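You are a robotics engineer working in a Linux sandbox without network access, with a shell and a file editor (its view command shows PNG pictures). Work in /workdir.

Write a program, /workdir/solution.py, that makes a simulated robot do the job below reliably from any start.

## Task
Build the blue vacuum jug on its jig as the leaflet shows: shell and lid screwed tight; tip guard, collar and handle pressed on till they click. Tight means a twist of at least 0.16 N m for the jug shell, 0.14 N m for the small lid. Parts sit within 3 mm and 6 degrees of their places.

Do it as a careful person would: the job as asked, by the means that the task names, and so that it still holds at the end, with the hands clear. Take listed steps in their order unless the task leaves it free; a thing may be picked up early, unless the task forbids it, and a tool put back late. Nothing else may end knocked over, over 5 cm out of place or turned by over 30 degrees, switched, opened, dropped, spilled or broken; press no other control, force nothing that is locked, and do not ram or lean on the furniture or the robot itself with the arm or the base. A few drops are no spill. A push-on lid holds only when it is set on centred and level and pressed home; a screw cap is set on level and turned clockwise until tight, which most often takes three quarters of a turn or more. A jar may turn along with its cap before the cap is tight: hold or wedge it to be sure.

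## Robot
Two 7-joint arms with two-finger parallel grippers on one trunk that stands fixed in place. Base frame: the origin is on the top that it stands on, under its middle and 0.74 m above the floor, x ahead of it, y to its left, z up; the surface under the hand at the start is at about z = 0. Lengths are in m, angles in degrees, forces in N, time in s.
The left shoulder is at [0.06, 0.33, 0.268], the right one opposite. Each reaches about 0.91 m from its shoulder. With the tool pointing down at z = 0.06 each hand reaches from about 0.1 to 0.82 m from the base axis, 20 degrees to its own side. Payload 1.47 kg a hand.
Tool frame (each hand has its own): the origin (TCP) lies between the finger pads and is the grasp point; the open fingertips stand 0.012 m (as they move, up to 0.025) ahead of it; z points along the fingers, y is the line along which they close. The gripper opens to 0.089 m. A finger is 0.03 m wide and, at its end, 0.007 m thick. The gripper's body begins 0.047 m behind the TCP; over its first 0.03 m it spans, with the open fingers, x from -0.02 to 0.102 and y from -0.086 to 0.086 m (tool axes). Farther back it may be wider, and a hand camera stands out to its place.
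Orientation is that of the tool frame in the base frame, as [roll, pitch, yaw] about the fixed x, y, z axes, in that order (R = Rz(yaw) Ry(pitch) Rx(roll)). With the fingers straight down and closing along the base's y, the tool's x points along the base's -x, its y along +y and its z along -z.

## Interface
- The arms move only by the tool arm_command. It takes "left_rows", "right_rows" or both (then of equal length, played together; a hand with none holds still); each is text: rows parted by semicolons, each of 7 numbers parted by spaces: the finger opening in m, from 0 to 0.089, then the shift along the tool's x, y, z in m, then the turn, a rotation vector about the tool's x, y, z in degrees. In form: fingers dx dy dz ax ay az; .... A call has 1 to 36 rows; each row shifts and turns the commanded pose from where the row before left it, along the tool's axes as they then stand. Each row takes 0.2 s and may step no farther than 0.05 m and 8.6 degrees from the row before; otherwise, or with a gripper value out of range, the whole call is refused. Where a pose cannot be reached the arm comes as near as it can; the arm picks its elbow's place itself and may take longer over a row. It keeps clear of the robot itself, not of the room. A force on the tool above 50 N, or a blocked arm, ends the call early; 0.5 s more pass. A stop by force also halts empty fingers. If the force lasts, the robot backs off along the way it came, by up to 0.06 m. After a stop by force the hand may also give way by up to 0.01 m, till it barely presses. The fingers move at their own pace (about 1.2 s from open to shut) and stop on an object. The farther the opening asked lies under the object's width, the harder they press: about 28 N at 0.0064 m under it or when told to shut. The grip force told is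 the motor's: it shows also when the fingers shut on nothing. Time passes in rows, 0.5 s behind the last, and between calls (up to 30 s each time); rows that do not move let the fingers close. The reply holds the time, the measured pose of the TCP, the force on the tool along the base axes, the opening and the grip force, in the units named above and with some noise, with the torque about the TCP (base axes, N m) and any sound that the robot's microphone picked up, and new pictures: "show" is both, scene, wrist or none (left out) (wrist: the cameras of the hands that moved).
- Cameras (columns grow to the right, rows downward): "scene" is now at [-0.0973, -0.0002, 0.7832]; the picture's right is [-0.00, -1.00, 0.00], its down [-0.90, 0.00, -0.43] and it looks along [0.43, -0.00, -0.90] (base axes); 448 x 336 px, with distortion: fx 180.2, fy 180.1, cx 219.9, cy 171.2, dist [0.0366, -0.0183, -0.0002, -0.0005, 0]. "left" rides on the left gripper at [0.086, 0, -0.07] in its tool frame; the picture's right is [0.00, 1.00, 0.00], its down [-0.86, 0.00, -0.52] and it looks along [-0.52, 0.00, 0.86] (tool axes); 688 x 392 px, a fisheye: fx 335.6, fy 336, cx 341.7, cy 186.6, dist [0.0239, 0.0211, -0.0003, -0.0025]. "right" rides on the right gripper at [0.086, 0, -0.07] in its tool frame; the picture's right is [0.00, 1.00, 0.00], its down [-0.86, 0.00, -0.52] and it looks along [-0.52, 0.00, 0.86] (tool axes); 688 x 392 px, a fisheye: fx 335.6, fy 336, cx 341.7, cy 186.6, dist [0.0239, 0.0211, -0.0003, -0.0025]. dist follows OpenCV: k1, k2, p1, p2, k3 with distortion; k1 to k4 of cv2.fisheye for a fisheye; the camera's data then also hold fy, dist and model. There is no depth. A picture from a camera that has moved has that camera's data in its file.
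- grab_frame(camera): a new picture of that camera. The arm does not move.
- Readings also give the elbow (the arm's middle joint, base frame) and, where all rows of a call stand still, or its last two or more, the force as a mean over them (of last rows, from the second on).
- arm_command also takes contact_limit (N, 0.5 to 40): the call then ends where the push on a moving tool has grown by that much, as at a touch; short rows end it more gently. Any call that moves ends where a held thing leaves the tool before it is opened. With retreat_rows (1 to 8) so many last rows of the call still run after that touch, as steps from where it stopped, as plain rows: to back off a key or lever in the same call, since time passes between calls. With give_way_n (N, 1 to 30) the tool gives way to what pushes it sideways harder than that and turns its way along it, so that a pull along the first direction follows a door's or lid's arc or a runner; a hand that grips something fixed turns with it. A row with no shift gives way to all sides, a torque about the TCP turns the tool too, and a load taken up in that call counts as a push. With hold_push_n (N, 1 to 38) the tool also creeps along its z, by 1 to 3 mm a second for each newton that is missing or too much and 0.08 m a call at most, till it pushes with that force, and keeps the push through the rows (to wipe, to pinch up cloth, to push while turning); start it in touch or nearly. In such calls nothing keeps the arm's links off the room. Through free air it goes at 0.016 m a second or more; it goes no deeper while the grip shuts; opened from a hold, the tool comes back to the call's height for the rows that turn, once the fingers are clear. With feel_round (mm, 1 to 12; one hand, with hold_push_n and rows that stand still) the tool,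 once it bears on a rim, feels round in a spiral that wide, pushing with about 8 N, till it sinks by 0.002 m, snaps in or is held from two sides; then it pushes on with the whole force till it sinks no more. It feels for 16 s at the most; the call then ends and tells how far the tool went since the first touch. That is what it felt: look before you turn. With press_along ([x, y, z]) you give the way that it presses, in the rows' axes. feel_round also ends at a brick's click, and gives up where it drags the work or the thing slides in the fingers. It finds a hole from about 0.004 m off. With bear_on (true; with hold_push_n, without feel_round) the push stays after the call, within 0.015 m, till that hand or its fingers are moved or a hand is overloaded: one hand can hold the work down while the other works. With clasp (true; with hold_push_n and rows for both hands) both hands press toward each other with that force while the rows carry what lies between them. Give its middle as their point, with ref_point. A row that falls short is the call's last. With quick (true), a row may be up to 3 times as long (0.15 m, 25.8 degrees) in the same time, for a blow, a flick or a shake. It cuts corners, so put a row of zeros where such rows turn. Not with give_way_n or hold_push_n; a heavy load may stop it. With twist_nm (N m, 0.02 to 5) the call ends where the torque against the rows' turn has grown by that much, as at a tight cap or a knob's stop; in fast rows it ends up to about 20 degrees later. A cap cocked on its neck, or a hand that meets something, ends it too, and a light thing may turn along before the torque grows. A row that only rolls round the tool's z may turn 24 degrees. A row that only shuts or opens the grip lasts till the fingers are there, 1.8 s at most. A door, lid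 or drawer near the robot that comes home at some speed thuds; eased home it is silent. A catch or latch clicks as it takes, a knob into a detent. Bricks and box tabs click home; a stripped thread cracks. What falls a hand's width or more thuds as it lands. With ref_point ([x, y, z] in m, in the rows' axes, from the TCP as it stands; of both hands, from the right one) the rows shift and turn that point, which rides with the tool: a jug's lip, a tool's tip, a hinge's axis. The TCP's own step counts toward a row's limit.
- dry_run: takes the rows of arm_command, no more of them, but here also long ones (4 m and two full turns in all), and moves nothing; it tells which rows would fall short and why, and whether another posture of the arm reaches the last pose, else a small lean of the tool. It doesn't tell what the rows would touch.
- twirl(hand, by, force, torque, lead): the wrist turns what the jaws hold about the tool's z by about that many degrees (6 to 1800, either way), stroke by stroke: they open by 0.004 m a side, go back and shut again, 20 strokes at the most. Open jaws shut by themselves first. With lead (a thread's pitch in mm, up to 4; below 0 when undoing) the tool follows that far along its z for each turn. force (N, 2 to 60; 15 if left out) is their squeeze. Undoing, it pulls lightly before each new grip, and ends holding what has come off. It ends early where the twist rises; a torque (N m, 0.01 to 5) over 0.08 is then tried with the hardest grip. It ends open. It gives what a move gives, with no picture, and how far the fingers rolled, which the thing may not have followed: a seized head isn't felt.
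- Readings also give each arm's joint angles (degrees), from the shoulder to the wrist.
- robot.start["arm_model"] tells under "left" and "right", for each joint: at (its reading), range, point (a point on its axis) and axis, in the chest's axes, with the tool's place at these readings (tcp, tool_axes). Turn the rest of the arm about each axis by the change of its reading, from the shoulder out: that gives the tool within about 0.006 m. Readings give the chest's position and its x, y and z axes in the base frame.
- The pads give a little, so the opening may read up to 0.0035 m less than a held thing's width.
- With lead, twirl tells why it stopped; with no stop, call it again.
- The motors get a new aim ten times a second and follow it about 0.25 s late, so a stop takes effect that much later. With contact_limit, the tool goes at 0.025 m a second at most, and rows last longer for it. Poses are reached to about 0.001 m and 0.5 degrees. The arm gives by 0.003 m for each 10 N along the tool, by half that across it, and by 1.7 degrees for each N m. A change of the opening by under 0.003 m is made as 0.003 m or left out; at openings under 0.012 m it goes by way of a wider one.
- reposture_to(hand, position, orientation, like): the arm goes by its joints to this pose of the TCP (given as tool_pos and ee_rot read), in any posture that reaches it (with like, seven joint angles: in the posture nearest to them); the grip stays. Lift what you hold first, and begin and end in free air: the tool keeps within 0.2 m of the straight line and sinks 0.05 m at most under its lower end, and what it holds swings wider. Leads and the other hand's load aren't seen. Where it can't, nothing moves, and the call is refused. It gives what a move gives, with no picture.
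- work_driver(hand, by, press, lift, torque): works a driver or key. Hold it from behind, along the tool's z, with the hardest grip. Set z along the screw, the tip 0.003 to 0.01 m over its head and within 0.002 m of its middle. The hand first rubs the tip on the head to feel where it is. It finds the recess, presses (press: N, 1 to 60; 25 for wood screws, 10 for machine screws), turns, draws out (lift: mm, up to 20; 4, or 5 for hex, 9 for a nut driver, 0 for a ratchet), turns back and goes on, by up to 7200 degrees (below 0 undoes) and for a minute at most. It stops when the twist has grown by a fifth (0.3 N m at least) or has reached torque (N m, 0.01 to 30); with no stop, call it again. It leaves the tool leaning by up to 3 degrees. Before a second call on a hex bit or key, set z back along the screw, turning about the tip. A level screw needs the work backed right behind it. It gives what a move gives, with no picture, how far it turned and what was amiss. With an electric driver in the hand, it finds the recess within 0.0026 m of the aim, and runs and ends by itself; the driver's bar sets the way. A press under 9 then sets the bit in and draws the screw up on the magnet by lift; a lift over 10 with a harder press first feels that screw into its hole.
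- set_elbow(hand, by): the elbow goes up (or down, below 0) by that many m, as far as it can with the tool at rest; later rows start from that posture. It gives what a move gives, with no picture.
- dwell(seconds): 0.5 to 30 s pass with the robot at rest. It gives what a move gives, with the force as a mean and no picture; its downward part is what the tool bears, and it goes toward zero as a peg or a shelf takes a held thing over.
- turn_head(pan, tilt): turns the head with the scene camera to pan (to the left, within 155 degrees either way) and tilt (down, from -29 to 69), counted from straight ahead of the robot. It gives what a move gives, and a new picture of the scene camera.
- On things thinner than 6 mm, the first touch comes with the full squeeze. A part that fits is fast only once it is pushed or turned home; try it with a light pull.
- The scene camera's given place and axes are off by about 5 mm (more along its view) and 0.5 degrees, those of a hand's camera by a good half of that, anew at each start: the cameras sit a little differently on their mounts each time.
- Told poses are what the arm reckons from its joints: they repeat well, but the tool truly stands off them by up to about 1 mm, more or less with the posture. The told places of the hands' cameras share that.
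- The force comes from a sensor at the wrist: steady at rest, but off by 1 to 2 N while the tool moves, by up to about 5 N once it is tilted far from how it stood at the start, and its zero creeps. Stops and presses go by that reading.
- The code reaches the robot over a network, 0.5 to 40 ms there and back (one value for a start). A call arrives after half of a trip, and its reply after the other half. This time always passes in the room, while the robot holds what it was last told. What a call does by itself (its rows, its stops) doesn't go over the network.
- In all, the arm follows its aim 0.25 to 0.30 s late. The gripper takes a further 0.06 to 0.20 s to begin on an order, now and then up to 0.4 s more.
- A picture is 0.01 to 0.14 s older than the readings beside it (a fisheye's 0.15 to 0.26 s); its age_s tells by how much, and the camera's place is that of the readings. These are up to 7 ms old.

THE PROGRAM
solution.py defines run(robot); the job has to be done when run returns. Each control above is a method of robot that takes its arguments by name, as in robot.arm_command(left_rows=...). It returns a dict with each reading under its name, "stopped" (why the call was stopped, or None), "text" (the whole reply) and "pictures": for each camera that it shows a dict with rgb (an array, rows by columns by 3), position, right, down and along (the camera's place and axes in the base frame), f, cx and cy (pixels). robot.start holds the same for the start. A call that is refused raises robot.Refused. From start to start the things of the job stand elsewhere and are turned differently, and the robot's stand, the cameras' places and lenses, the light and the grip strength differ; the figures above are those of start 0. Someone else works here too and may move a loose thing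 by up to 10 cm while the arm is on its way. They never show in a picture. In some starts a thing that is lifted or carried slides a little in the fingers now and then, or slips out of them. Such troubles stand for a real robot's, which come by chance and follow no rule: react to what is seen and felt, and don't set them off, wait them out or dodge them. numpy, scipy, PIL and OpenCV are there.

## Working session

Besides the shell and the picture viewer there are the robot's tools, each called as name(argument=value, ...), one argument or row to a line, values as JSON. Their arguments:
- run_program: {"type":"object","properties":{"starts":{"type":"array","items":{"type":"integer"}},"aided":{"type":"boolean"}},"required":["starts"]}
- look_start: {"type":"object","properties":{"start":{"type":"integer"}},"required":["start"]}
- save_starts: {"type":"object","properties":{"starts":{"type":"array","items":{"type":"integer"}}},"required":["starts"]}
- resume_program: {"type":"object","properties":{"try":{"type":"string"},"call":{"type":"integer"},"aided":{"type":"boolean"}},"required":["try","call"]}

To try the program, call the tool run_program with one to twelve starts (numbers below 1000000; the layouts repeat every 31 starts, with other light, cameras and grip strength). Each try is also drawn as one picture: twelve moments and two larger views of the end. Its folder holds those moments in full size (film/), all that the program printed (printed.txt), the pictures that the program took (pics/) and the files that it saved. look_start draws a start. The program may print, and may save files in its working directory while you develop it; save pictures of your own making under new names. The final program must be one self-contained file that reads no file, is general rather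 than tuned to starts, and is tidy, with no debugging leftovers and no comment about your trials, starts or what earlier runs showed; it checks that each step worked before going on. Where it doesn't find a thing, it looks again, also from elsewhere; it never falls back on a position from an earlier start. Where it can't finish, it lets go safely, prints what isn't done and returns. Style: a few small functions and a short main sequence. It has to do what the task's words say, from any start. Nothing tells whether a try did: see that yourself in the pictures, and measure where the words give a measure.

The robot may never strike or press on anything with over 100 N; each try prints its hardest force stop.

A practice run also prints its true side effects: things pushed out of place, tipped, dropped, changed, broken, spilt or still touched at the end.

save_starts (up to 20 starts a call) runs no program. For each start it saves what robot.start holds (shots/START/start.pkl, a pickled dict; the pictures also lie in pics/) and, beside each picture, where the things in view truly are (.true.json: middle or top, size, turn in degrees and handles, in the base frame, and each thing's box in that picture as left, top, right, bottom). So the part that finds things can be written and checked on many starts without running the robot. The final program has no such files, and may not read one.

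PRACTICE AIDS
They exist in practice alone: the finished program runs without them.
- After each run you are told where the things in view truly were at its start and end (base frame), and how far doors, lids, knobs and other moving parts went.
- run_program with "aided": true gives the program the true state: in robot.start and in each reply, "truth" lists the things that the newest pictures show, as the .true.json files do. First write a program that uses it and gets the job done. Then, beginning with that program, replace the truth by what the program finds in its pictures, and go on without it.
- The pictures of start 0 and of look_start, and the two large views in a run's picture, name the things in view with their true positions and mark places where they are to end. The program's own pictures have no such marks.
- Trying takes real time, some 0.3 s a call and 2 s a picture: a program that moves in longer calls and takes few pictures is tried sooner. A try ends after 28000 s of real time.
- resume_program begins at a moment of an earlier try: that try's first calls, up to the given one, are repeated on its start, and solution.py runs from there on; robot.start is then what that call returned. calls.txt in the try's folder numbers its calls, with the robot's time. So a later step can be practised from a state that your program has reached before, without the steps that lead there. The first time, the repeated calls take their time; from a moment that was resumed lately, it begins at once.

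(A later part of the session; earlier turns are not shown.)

View /workdir/m1.png

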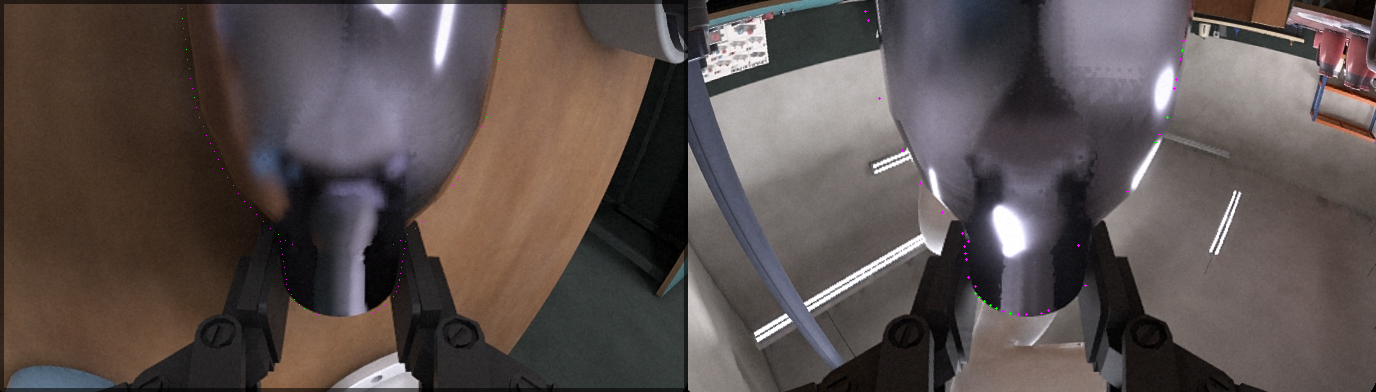

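```bash
cd /workdir; . ./e.sh; cat e.sh; wc -l src/*.py
```

```text
export PYTHONPATH=$PYTHONPATH:/workdir/dev
   213 src/1_geometry.py
   137 src/2_parts.py
   372 src/3_vision.py
   384 src/4_arms.py
   210 src/5_cell.py
   410 src/6_steps.py
   309 src/7_work.py
  2035 total
```

```bash
cd /workdir; cat src/5_cell.py
```

```text
# ---------------------------------------------------------------- the work cell

SEARCH_ORDER = [JIG, LEAFLET, SHELL, GASKET, RING, STRAINER, LID, COLLAR, CAP, CUSHION, GUARD, STAND, LINER, CUP]
OVERVIEWS = [(0.30, 0.10), (0.30, -0.10), (0.30, 0.38), (0.30, -0.34), (0.47, 0.36), (0.17, 0.12), (0.47, -0.34),
             (0.36, 0.50), (0.17, -0.14), (0.42, 0.0), (0.55, 0.44), (0.55, -0.44), (0.20, 0.48), (0.20, -0.48)]
TILES, TILE = list(itertools.product((0.12, 0.36, 0.58), (-0.46, -0.15, 0.15, 0.46))), np.array([0.16, 0.16, 0.015])
HEAD_POLE = cylinder(Pose([-0.01, 0, 0]), 0.06, 0, 0.9)
HALF_BENCH = 0.63


class Cell:
    """The robot with its latest readings, and where the things on its bench are known to be. `in_work` is the part
    whose place would be in doubt after a trouble, and `engaged` the one that is caught in the jug but not yet home."""

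    def __init__(self, robot):
        self.robot, self.readings = robot, dict(robot.start)
        self.arms = [Arm(self, "left"), Arm(self, "right")]
        self.where, self.last = {}, {}
        self.missing = set(SEARCH_ORDER)
        self.built, self.in_work, self.engaged = [], None, None
        self.heard = ""
        centres, radii = self.arms[0].chain.balls(self.arms[0].joints[None], hand_balls(OPEN))
        self.wall = max(HALF_BENCH - 0.1, (centres[..., 1] + radii).max() + 0.01)

    def call(self, name, **arguments):
        reply = getattr(self.robot, name)(**arguments)
        self.readings.update(reply)
        self.heard += "".join(line for line in reply["text"].splitlines() if line.startswith("heard"))
        return reply

    def enter(self, thing, pose):
        """Note where a thing is. The handle and its stand tell each other's places."""
        self.where[thing] = pose
        self.missing.discard(thing)
        if thing is STAND:
            self.where[HANDLE] = pose @ ON_STAND
        elif thing is HANDLE and abs(pose.p[2]) < 0.003 and pose.tilt < 3:
            self.where[STAND] = STAND.settled(pose @ ON_STAND.inverse())

    def lose(self, thing):
        """The thing is no longer known to be where it was."""
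        if thing in self.where:
            self.last[thing] = self.where.pop(thing)
        self.missing.add(thing)

    def other(self, arm):
        return self.arms[arm is self.arms[0]]

    def solids(self, skip=(), where=None):
        """What an arm has to keep clear of. While things are missing, that is all the space they could fill."""
        solids = [thing.solid(pose) for thing, pose in (where or self.where).items() if thing not in skip]
        wall = self.where[JIG].p[1] + HALF_BENCH if JIG in self.where else self.wall
        solids += [HEAD_POLE, lambda points: wall - points[..., 1]]
        if self.missing:
            span = max(thing.span for thing in self.missing) + 0.01
            solids += [cylinder(self.where[part], 0.05, 0, part.shape.height + span) for part in self.built]
            solids.append(lambda points: points[..., 2] - span)
        return solids

    def blinds(self, but):
        return [thing.solid(pose) for thing, pose in self.where.items() if thing is not but]

    def park(self, arm):
        rests = [Pose([x, y * arm.outward, 0.36], tool_down(0)) for x, y in ((0.33, 0.36), (0.38, 0.30))]
        for _ in range(3):
            if any(norm(arm.pose.p - rest.p) < 0.01 or arm.go([[rest]]) for rest in rests):
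                return
            arm.withdraw()
        raise Trouble(f"the {arm.side} arm finds no way to its rest")

    def overview(self, spot, views):
        """Add a picture from above that spot to the views, if a hand gets there."""
        arm = self.arms[bool(spot[1] < 0)]
        self.park(self.other(arm))
        for lean in (-31, -15, -45):
            tools = [tool_down(yaw, lean) for yaw in (0, 180)]
            if arm.go([[Pose([*spot, 0] - R @ CAMERA.apply(0.45 * UP), R)] for R in tools]):
                views.append(arm.look())
                for thing in self.where:
                    self.mark(thing, views[-1:])
                return

    def search(self, things, least):
        """Look from above one spot after another, `least` of them at least, till the things are found."""
        views = []
        for spot in OVERVIEWS:
            self.overview(spot, views)
            if len(views) >= least and self.identify(things, views):
                break
        for arm in self.arms:
            self.park(arm)
        if not self.missing.isdisjoint([JIG, LEAFLET]):
            raise Trouble("the jig or the leaflet is not found")

    def mark(self, thing, views):
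        for view in views:
            if thing is LEAFLET:
                view.blinds.append(thing.solid(self.where[thing]))
            elif thing is not CUP:
                view.claim(thing.shape, self.where[thing])

    def hints(self, thing):
        """Places worth a look for a thing that others may hide: the cup under the liner, the leaflet behind the jig."""
        if thing is CUP and LINER in self.where:
            return [Pose(self.where[LINER].p * [1, 1, 0])]
        if thing is LEAFLET and JIG in self.where:
            return [Pose(self.where[JIG].p + [0.19, aside, 0]) for aside in (-0.08, 0, 0.08)]
        return []

    def identify(self, things, views):
        """Enter those of the missing things that the views show; tells whether that was all of them."""
        for thing in [thing for thing in things if thing in self.missing]:
            hints = self.hints(thing)
            pose = find(thing, views, hints)
            if pose and min(norm((thing.middle(pose) - view.pose.p)[:2]) for view in views) > 0.2:
                self.overview(thing.middle(pose)[:2], views)
                pose = find(thing, views, hints)
            if pose:
                self.enter(thing, thing.settled(pose))
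                self.mark(thing, views)
        return self.missing.isdisjoint(things)

    def masked_look(self, arm):
        """A picture in which the robot and the known things on the bench are left out."""
        view = arm.look(self.blinds(None))
        view.claim(hand_shape(arm.width), arm.pose)
        for each in self.arms:
            view.claim(COLUMN, Pose(each.shoulder * [1, 1, 0]))
        for thing, pose in self.where.items():
            if thing not in (JIG, *self.built):
                (view.claim if thing.shape.height > 0.05 else view.discount)(thing.shape, pose)
        return view

    def look_around(self, point, distance):
        """Pictures of a place from up to four sides."""
        views, arms = [], sorted(self.arms, key=lambda arm: norm(arm.shoulder - point))
        for yaw in heading(point - arms[0].shoulder) + np.array([-135, -45, 45, 135]):
            tools = [tool_down(yaw + aside, lean) for lean in (0, -15) for aside in (0, -20, 20)]
            for arm, away in itertools.product(arms, distance + np.array([0, 0.05, 0.1, 0.18])):
                self.park(self.other(arm))
                if arm.go([[Pose(point - R @ CAMERA.apply([0, -0.1 * away, away]), R)] for R in tools]):
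                    if arm.opening < OPEN:
                        arm.fingers(OPEN)
                    views.append(self.masked_look(arm))
                    break
        return views

    def scan(self, thing, middle, half, hints):
        """The rating and the pose of what looks most like the thing, with its lowest point in a box."""
        views = self.look_around(middle + thing.span / 4 * UP, 0.2 + half[0] / 3)
        if len(views) < 2:
            return 0, None
        poses = [view.locate(thing, hint, 0.003) for hint in hints for view in views]
        poses += hunt(thing, views, np.maximum(middle - half, [-1, -1, 0]), middle + half)
        poses = [fit_all(thing.shape, pose, views) for pose in poses]
        solids = [*self.blinds(None), lambda points: points[..., 2]]
        return max(((rating(thing, pose, views, solids), pose) for pose in poses), key=lambda rated: rated[0])

    def recover(self, thing, places=()):
        """Hunt for a thing that may lie any way up: in the places given as (middle, half size, poses worth a try),
        then near where it last was, then all over the bench. What looks like it gets a closer look."""
        jig = self.where[JIG]
        last = thing.middle(self.last.get(thing, jig))[:2]
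        spots = [last, *sorted(np.array(TILES) + [0, jig.p[1]], key=lambda spot: norm(spot - last))]
        best, found = 0.6 * thing.likely, None
        for middle, half, hints in [*places, *((np.append(spot, TILE[2]), TILE, []) for spot in spots)]:
            score, pose = self.scan(thing, middle, half, hints)
            if score > 0.6 * thing.likely:
                lowest = thing.middle(pose) - thing.shape.depth(pose.R) * UP
                closer = self.scan(thing, lowest, np.array([0.015, 0.015, 0.006]), [pose])
                score, pose = closer if closer[0] > 0.75 * score else (0.75 * score, pose)
            if score > best:
                best, found = score, pose
            if best > thing.likely:
                break
        for arm in self.arms:
            self.park(arm)
        if not found:
            raise Trouble(f"the {thing.name} is not found")
        self.enter(thing, thing.settled(found))

    def study_jig(self, arm, stations):
        """Pictures of the jig from the stations, each given as a heading and a height of the tool."""
        self.park(self.other(arm))
        jig, views = self.where[JIG], []
        for yaw, height in stations:
            yaw += heading(jig.p - arm.shoulder)
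            for up in (0, 0.03, 0.08):
                if arm.go([[Pose(jig.p + (height + up) * UP, tool_down(yaw + d))] for d in (0, -20, 20)]):
                    views.append(arm.look(self.blinds(JIG)))
                    break
        return views

    def get_ready(self):
        """Find all things, and find out how each hand's camera sits on its mount."""
        for arm in self.arms:
            arm.rise(0.38 - arm.pose.p[2])
        self.search([JIG, LEAFLET], least=2)
        views = {arm: self.study_jig(arm, [(-45, 0.2), (135, 0.2)]) for arm in self.arms}
        for arm in self.arms:
            arm.mount, self.where[JIG] = calibrate(views[arm], self.where[JIG])
        self.lose(LEAFLET)
        self.search(SEARCH_ORDER, least=4)
        for thing in [thing for thing in SEARCH_ORDER if thing in self.missing]:
            self.recover(thing)
        for arm in self.arms:
            views[arm] += self.study_jig(arm, [(90, 0.075), (-90, 0.075)])
            arm.mount, self.where[JIG] = calibrate(views[arm], self.where[JIG])
```

```bash
cd /workdir; cat src/4_arms.py
```

```text
# ---------------------------------------------------------------- arms

CAMERA = Pose([0.086, 0, -0.07], turn("y", -31) @ turn("z", 90))
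COLUMN = Shape([(0, 0), (68, 0), (80, 35), (80, 100), (62, 135), (62, 320), (0, 320)], rims=[(62, 320)])
GIRTH = np.array([(0, -0.034, 0, 0.018), (0, 0.034, 0, 0.018)])  # the robot keeps these balls off its columns too
PADS = 18
LONGEST_LEG = np.array([50, 50, 50, 50, 30, 30, 70])
BENDING = 0.25 * MM
POSTURES = np.array([[-0.7 * swing, -10, swing, 130, 0, 55, 0] for swing in (0, -30, 30, -60, 60)], float)


def finger_reach(opening):
    """How far the fingertips stand ahead of the TCP; the jaws swing on 55 mm links."""
    return math.sqrt(0.055 ** 2 - (opening / 2 - 0.009) ** 2) - 0.030


def hand_balls(opening):
    """Balls (x, y, z, radius; tool frame) that cover the hand, those of the pads first."""
    tip, half = finger_reach(opening), opening / 2
    balls = [(x, s * (half + r), tip - back, r) for s in (-1, 1) for x in (-0.011, 0, 0.011)
             for back, r in ((0.004, 0.004), (0.016, 0.006), (0.030, 0.007))]
    for s in (-1, 1):
        balls += [(0, s * (half + 0.014), tip - 0.047, 0.014), (0, s * (half + 0.030), tip - 0.070, 0.013)]
        balls += [(x, s * 0.042, -0.059, 0.013) for x in (-0.015, 0.015)]
        balls += [(0, s * 0.022, z, 0.034) for z in (-0.080, -0.120)]
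    balls += [(-0.04, 0, -0.098, 0.026), (0.055, 0, -0.105, 0.015), (0.088, 0, -0.080, 0.024)]
    balls += [(0, 0, z, 0.046) for z in (-0.170, -0.215, -0.255)]
    return np.array(balls)


def gap(balls, pose, solids):
    """The least gap between the solids and balls that ride with the pose."""
    return min((solid(pose.apply(balls[:, :3])) - balls[:, 3]).min() for solid in solids)


def lifted(tool, height):
    """The tool raised by that much. Near an arm's column, which bulges, it is drawn outward too."""
    away = (tool.p - [0.06, math.copysign(0.33, tool.p[1]), 0]) * [1, 1, 0]
    return tool.shifted(height * (UP + away / norm(away) * np.clip((0.15 - norm(away)) / 0.09, 0, 0.5)))


def hand_shape(opening):
    """The fingers and the hand's body, as far as they stand in the camera's way."""
    tip, half = finger_reach(opening) / MM, opening / 2 / MM
    finger = [(16, half + 0.5, half + 9, tip - 45, tip + 1), (13, half + 4, half + 18, tip - 60, tip - 7),
              (17, max(half - 14, 0), half + 42, -75, tip - 42), (36, 0, 57, -150, -45)]
    return Shape(blocks=[[(-x, x), sorted((s * inner, s * outer)), (back, front)]
                         for x, inner, outer, back, front in finger for s in (-1, 1)])


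@dataclass
class Load:
    """A part in the hand, how it is held and its pose in the tool frame. `cost` tells how awkward the grip is, `rest`
    is how the part can be set down from it, and `swing` how far it may swing (radians)."""
    part: Thing
    hold: "Hold"
    pose: Pose
    cost: float = 0.0
    rest: Pose = field(default_factory=Pose)
    sighting: Sighting = None
    swing: float = 0.0

    @property
    def balls(self):
        points = np.vstack(self.part.shape.hulls)
        points = self.pose.apply(points[np.linspace(0, len(points) - 1, 60).astype(int)])
        return np.column_stack([points, 2 * MM + self.swing * norm(points)])


class Chain:
    """Kinematics of one arm, for many postures at a time (joint angles in degrees)."""

    def __init__(self, model, chest):
        self.zero, self.range = np.array(model["at"]), np.array(model["range"])
        self.points = np.array(model["point"] + [model["tcp"]]) + chest
        self.axes = np.array(model["axis"]) / norm(model["axis"])[:, None]
        self.tool = np.array(model["tool_axes"]).T

    def forward(self, q):
        """Tool places and axes, and the joints' places and axes."""
        R, p = np.tile(np.eye(3), (len(q), 1, 1)), np.tile(self.points[0], (len(q), 1))
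        places, axes = [], []
        for i, angle in enumerate(np.radians(q - self.zero).T[..., None, None]):
            places.append(p)
            axes.append(R @ self.axes[i])
            cross = np.cross(np.eye(3), self.axes[i])
            R = R @ (np.eye(3) + np.sin(angle) * cross + (1 - np.cos(angle)) * (cross @ cross))
            p = p + R @ (self.points[i + 1] - self.points[i])
        return p, R @ self.tool, np.stack(places, 1), np.stack(axes, 1)

    def solve(self, poses, seeds, steps=25):
        """Postures near the seeds that reach the poses, and which of them do. Joint 3 stays as seeded."""
        goal_p, goal_R = np.array([g.p for g in poses]), np.array([g.R for g in poses])
        q = np.array(seeds, float)
        for _ in range(steps):
            p, R, places, axes = self.forward(q)
            error = np.hstack([goal_p - p, 0.3 * Rotation.from_matrix(goal_R @ R.transpose(0, 2, 1)).as_rotvec()])
            J = np.concatenate([np.cross(axes, p[:, None] - places), 0.3 * axes], 2)
            J[:, 2] = 0
            step = (J @ np.linalg.solve(J.transpose(0, 2, 1) @ J + 1e-4 * np.eye(6), error[..., None]))[..., 0]
            q += np.degrees(step) * np.minimum(1, 0.6 / (abs(step).max(1, keepdims=True) + 1e-9))
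            q[:, ::2] = wrap(q[:, ::2])
        return q, (norm(error) < 0.5 * MM) & (self.slack(q) > 1)

    def slack(self, q):
        return np.minimum(q - self.range[:, 0], self.range[:, 1] - q).min(1)

    def balls(self, q, hand):
        """Centres of balls that cover hand, wrist, forearm, elbow and upper arm, and their radii."""
        p, R, places, axes = self.forward(q)
        shoulder, elbow, wrist = places[:, 1], places[:, 3], places[:, 4]
        along = np.sign(((elbow - wrist) * axes[:, 4]).sum(1, keepdims=True)) * axes[:, 4]
        links = [wrist + k * along for k in (0, 0.08, 0.16, 0.24)]
        links += [elbow + k * axes[:, 3] for k in (-0.07, 0, 0.07)]
        links += [shoulder + k * (places[:, 2] - shoulder) for k in (0.65, 0.35)]
        centres = np.concatenate([p[:, None] + hand[:, :3] @ R.transpose(0, 2, 1), np.stack(links, 1)], 1)
        return centres, np.append(hand[:, 3], [0.062] * len(links))


class Arm:
    """One arm: its readings, its camera, straight moves of the tool and planned moves by the joints."""

    def __init__(self, cell, side):
        self.cell, self.side = cell, side
        self.chain = Chain(cell.robot.start["arm_model"][side], cell.robot.start["chest position"])
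        self.shoulder = self.chain.points[0]
        self.outward = 1 if side == "left" else -1
        self.opening = OPEN
        self.aimed = self.pose
        self.mount = Pose()
        self.load = None
        self.refused = np.full((1, 7), 999.0)

    def reading(self, name):
        return self.cell.readings[f"{self.side}_{name}"]

    @property
    def pose(self):
        return Pose(self.reading("tool_pos"), turn("xyz", self.reading("ee_rot")))

    @property
    def joints(self):
        return np.array(self.reading("joint angles"))

    @property
    def wound(self):
        """How far the wrist is turned clockwise from the middle of its range."""
        return -self.outward * self.joints[6]

    @property
    def width(self):
        return self.reading("grip_width")

    @property
    def force(self):
        return np.array(self.reading("force"))

    @property
    def load_pose(self):
        return self.pose @ self.load.pose

    def rows(self, poses):
        """One row for each of the poses. Rows count from the commanded pose, `aimed`."""
        steps = [a.inverse() @ b for a, b in zip([self.aimed, *poses], poses)]
        rows = [(self.opening, *step.p, *Rotation.from_matrix(step.R).as_rotvec(degrees=True)) for step in steps]
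        return {f"{self.side}_rows": "; ".join(" ".join(f"{value:.6f}" for value in row) for row in rows)}

    def can_follow(self, poses):
        """Whether the robot would let the tool go on through the poses. If not, this posture is shunned from now on."""
        short = "fall short" in self.cell.robot.dry_run(**self.rows(poses))["text"]
        if short:
            self.refused = np.vstack([self.refused, self.joints])
        return not short

    def follow(self, poses, **options):
        """Lead the tool through the poses."""
        reply = self.cell.call("arm_command", **self.rows(poses), **options)
        way, self.aimed = poses[-1].p - self.aimed.p, poses[-1]
        if "on the row's line" in reply["text"]:
            self.aimed = self.aimed.shifted(way * (way @ (self.pose.p - self.aimed.p)) / max(way @ way, 1e-12))
        elif "hold_push_n" in options and not reply["stopped"]:
            self.aimed = Pose(self.pose.p, self.aimed.R)
        elif reply["stopped"] or norm(self.pose.p - self.aimed.p) > 0.005 + MM * norm(self.force):
            self.aimed = self.pose
            why = reply["stopped"] or "it fell short"
            if "twist_nm" not in options or "left the tool" in why or "its limit" in why:
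                self.halt(why)
        return reply

    def halt(self, why):
        """The arm runs on a little after a stop, and further rows count from where it comes to rest."""
        self.cell.call("dwell", seconds=0.5)
        self.aimed = self.pose
        raise Trouble(f"the {self.side} hand did not get there ({why})")

    def wait(self, rows=1, **options):
        return self.follow([self.aimed] * rows, **options)

    def fingers(self, opening):
        self.opening = float(np.clip(opening, 0, OPEN))
        self.wait(2)

    def move(self, goal, step=0.02, **options):
        """Move the tool along a straight line; tells whether a touch ended the move."""
        now = self.aimed
        by = np.append(goal.p - now.p, Rotation.from_matrix(goal.R @ now.R.T).as_rotvec(degrees=True))
        count = int(np.clip(math.ceil(max(norm(by[:3]) / step, norm(by[3:]) / 6)), 1, 36))
        return bool(self.follow([nudged(now, by * (k + 1) / count) for k in range(count)], **options)["stopped"])

    def rise(self, height, step=0.02, **options):
        return self.move(self.aimed.shifted(height * UP), step, **options)

    def ease(self):
        """Take back a push that was held through a call."""
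        self.wait(8, hold_push_n=1, give_way_n=1)

    def press(self, force, done):
        """Bear down step by step, up to that force or till `done(how far the tool has sunk)`, then ease off.
        The arm bends outward under the push, so its aim is led inward against that."""
        start, slack = self.pose.p, self.force
        inward = (self.shoulder - start) * [1, 1, 0] / norm((self.shoulder - start)[:2])
        while (self.force - slack)[2] < force and not done(start[2] - self.pose.p[2]):
            aside = (start - self.pose.p + BENDING * (self.force - slack)) * [0.7, 0.7, 0]
            depth = np.clip((force - (self.force - slack)[2]) * BENDING, MM, 2 * MM)
            self.move(self.aimed.shifted(aside + depth * (0.4 * inward - UP)))
        self.move(Pose([*start[:2], self.pose.p[2] + 0.5 * MM], self.aimed.R), step=0.003)

    def twist(self, about, degrees, rate=6, **options):
        """Turn the tool clockwise about the vertical through a point; tells whether a torque ended the turn."""
        count = math.ceil(abs(degrees) / rate)
        poses = [self.aimed.spun(-degrees * (k + 1) / count, about) for k in range(count)]
        return bool(self.follow(poses, **options)["stopped"])

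    def settle(self, goal, point=(0, 0, 0)):
        """Move to the goal, and correct what the arm's sag and coarse steps leave over at a point of the tool frame."""
        self.move(goal)
        miss = goal.apply(point) - self.pose.apply(point)
        if abs(miss).max() > 0.65 * MM:
            self.move(goal.shifted(miss.round(3) * (abs(miss) > 0.65 * MM)))

    def grasp(self, load, pose):
        """Shut the fingers on a part that lies at `pose`; they centre it between them."""
        self.fingers(load.hold.width - load.hold.squeeze)
        beside = self.pose.inverse().apply((pose @ load.pose.inverse()).p) * [1, 0, 1]
        self.load = replace(load, pose=load.pose.shifted(beside))
        self.check_grip()

    def holds(self):
        """Whether the fingers stand and press as they should on the part that they took."""
        if not self.load:
            return False
        if self.reading("gripper_force") < 1:
            self.wait(3)
        hold = self.load.hold
        return -min(0.0035, 0.8 * hold.squeeze) < self.width - hold.width < 0.003 and self.reading("gripper_force") > 1

    def check_grip(self):
        if not self.holds():
            raise Trouble(f"the fingers stand at {self.width / MM:.1f} mm, not at {self.load.hold.width / MM:.1f}")

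    def release(self):
        self.cell.last[self.load.part] = self.load_pose
        opening, self.load = self.load.hold.width + 0.009, None
        self.fingers(opening)

    def withdraw(self):
        """Draw the hand back along its fingers, or upward where there is no room behind it."""
        goals = [self.aimed.backed(back).shifted(up * UP) for back, up in ((0.057, 0), (0.04, 0.04), (0, 0.057))]
        goal = goals[np.argmax(np.minimum(self.room_at(goals, self.cell.solids([self.cell.in_work])), 0.002))]
        self.move(self.aimed.shifted(0.2 * (goal.p - self.aimed.p)), step=0.004)
        self.move(goal)

    def look(self, blinds=()):
        picture = self.wait(show="wrist")["pictures"][self.side]
        return View(picture, self.mount, [hand_shape(self.width).at(self.pose), *blinds])

    def room(self, q, solids, opening=None, load=None):
        """For each posture, the least gap to the solids, the bench and the robot itself."""
        hand = hand_balls(self.width if opening is None else opening)
        bare = len(hand)
        hand = np.vstack([hand, (load or self.load).balls]) if load or self.load else hand
        centres, radii = self.chain.balls(q, np.vstack([GIRTH, hand]))
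        column = COLUMN.distance(centres[:, :len(hand) + 4] - self.shoulder * [1, 1, 0]) - radii[:len(hand) + 4]
        centres, radii = centres[:, 2:], radii[2:]
        gaps = np.min([solid(centres) for solid in solids], 0) - radii
        above = (centres[..., 2] - radii)[:, :bare]
        above[:, :PADS] += np.where(above[:, :PADS] > -2 * MM, 1, 0)
        other = self.cell.other(self)
        others, other_radii = other.chain.balls(other.joints[None], hand_balls(OPEN)[PADS:])
        between = (norm(centres[:, PADS:, None] - others[0]) - radii[PADS:, None] - other_radii).min((1, 2))
        beside = (cylinder(Pose(other.shoulder), 0.085, -0.3, 0.05)(centres) - radii).min(1)
        return np.min([gaps.min(1), above.min(1), column.min(1), between - 0.03, beside - 0.01], 0)

    def room_at(self, poses, solids):
        """The room that the arm would have at each of the poses, going there from its present posture."""
        q, good = self.chain.solve(poses, [self.joints] * len(poses))
        return np.where(good, self.room(q, solids), -1)

    def allowed(self, q):
        """Which postures are neither folded far back nor like one that the robot has refused."""
        return (q[:, 1] > -60) & (abs(q[:, None, :6] - self.refused[:, :6]).max(2).min(1) > 5)

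    def options(self, ways, solids, opening=None, load=None):
        """Rank the postures in which the arm can go each way (a list of tool poses) without a touch.

        Returns (cost, index of the way, posture at its first pose), the cheapest first."""
        index = np.repeat(np.arange(len(ways)), len(POSTURES))
        wrists = np.array([way[0].p - 0.25 * way[0].R[:, 2] for way in ways])[index] - self.shoulder
        q = np.tile(POSTURES, (len(ways), 1))
        q[:, 0] -= self.outward * np.degrees(np.arctan2(wrists[:, 1], wrists[:, 0]))
        cost, first = abs(q[:, 2]) / 60, None
        for k in range(len(ways[0])):
            before = q
            q, good = self.chain.solve([ways[i][k] for i in index], q, steps=12 if k else 35)
            room = self.room(q, solids, opening, load)
            good &= (room > 0.002) & self.allowed(q) & ((k == 0) | (abs(q - before).max(1) < 70))
            cost = cost + np.maximum(0, 1 - room / 0.025) ** 2 * 8 + np.maximum(0, 1 - self.chain.slack(q) / 25) * 2
            cost = cost + np.maximum(0, 1 - q[:, 3] / 60) * 4 + np.maximum(0, -45 - q[:, 1]) / 5 + abs(q[:, 6]) / 200
            first = (first if k else q)[good]
            q, cost, index = q[good], cost[good], index[good]
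            if not len(q):
                return []
        return [(cost[i], index[i], first[i]) for i in np.argsort(cost)]

    def route(self, goal, solids, swing=0.2):
        """The postures of a clear way from the present one to `goal`, a low one with a load; empty if there is none."""
        ends, solids = np.array([self.joints, goal]), [*solids, lambda points: points[..., 2]]
        shifts = [(x, y, z) for z in (0.05, 0.12, 0.22)
                  for x, y in ((0, 0), (0.07, 0), (-0.07, 0), (0, 0.07), (0, -0.07))]
        poses = [Pose(p + by, R) for p, R in zip(*self.chain.forward(ends)[:2]) for by in shifts]
        vias, good = self.chain.solve(poses, np.repeat(ends, len(shifts), 0), steps=15)
        rests = [[pan, lift - 25, 0, 115 - lift, 0, 65 + 2 * lift, ends[:, 6].mean()]
                 for pan in (0, 30, 60) for lift in (-5, 10)]
        nodes = np.vstack([ends, vias[good], rests])
        load = self.load and replace(self.load, swing=swing)
        gaps = self.room(nodes, solids, load=load)
        usable = (gaps > 0.015) & self.allowed(nodes) | (np.arange(len(nodes)) < 2)
        nodes, gaps = nodes[usable], np.minimum(0.02, gaps[usable] - 0.003)
        heights = self.chain.forward(nodes)[0][:, 2] * bool(load)
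        lengths = norm((nodes[:, None] - nodes) * [1, 1, 1, 1, 0.4, 0.6, 0.2]) + 25 + 400 * heights
        clear = set()
        while True:
            total, before = dijkstra(lengths, indices=0, return_predecessors=True)
            if total[1] > 1e4:
                return []
            path = [1]
            while path[0]:
                path.insert(0, before[path[0]])
            for a, b in set(zip(path, path[1:])) - clear:
                t = np.linspace(0, 1, 5 + int(abs(nodes[a] - nodes[b]).max() / 2))
                along = np.clip(np.minimum(t, 1 - t) * lengths[a, b] / 60 - 0.3, 0, 1)
                wanted = along * 0.02 + (1 - along) * np.where(t < 0.5, gaps[a], gaps[b])
                if (self.room(nodes[a] + np.outer(t, nodes[b] - nodes[a]), solids, load=load) >= wanted).all():
                    clear.add((a, b))
                else:
                    lengths[a, b] = 1e5
            if clear.issuperset(zip(path, path[1:])):
                return list(nodes[path])

    def travel(self, goal, solids):
        """Go by the joints to the posture `goal`, in legs too short to stray far; tells whether it got there."""
        path = self.route(goal, solids) or self.route(goal, solids, swing=0.05)
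        legs = [np.linspace(a, b, 2 + int(abs((b - a) / LONGEST_LEG).max()))[1:] for a, b in zip(path, path[1:])]
        for q in itertools.chain(*legs):
            pose = Pose(*(part[0] for part in self.chain.forward(q[None])[:2]))
            try:
                reply = self.cell.call("reposture_to", hand=self.side, position=pose.p.tolist(), like=q.tolist(),
                                       orientation=Rotation.from_matrix(pose.R).as_euler("xyz", degrees=True).tolist())
            except self.cell.robot.Refused:
                self.refused = np.vstack([self.refused, q])
                return False
            self.aimed = pose
            if reply["stopped"]:
                self.halt(reply["stopped"])
        return bool(path)

    def go(self, ways, skip=()):
        """Go to the first pose of the best of the ways that can be reached; returns that way, or None."""
        for _, index, q in self.options(ways, self.cell.solids(skip))[:8]:
            if self.travel(q, self.cell.solids()):
                return ways[index]
        return None
```

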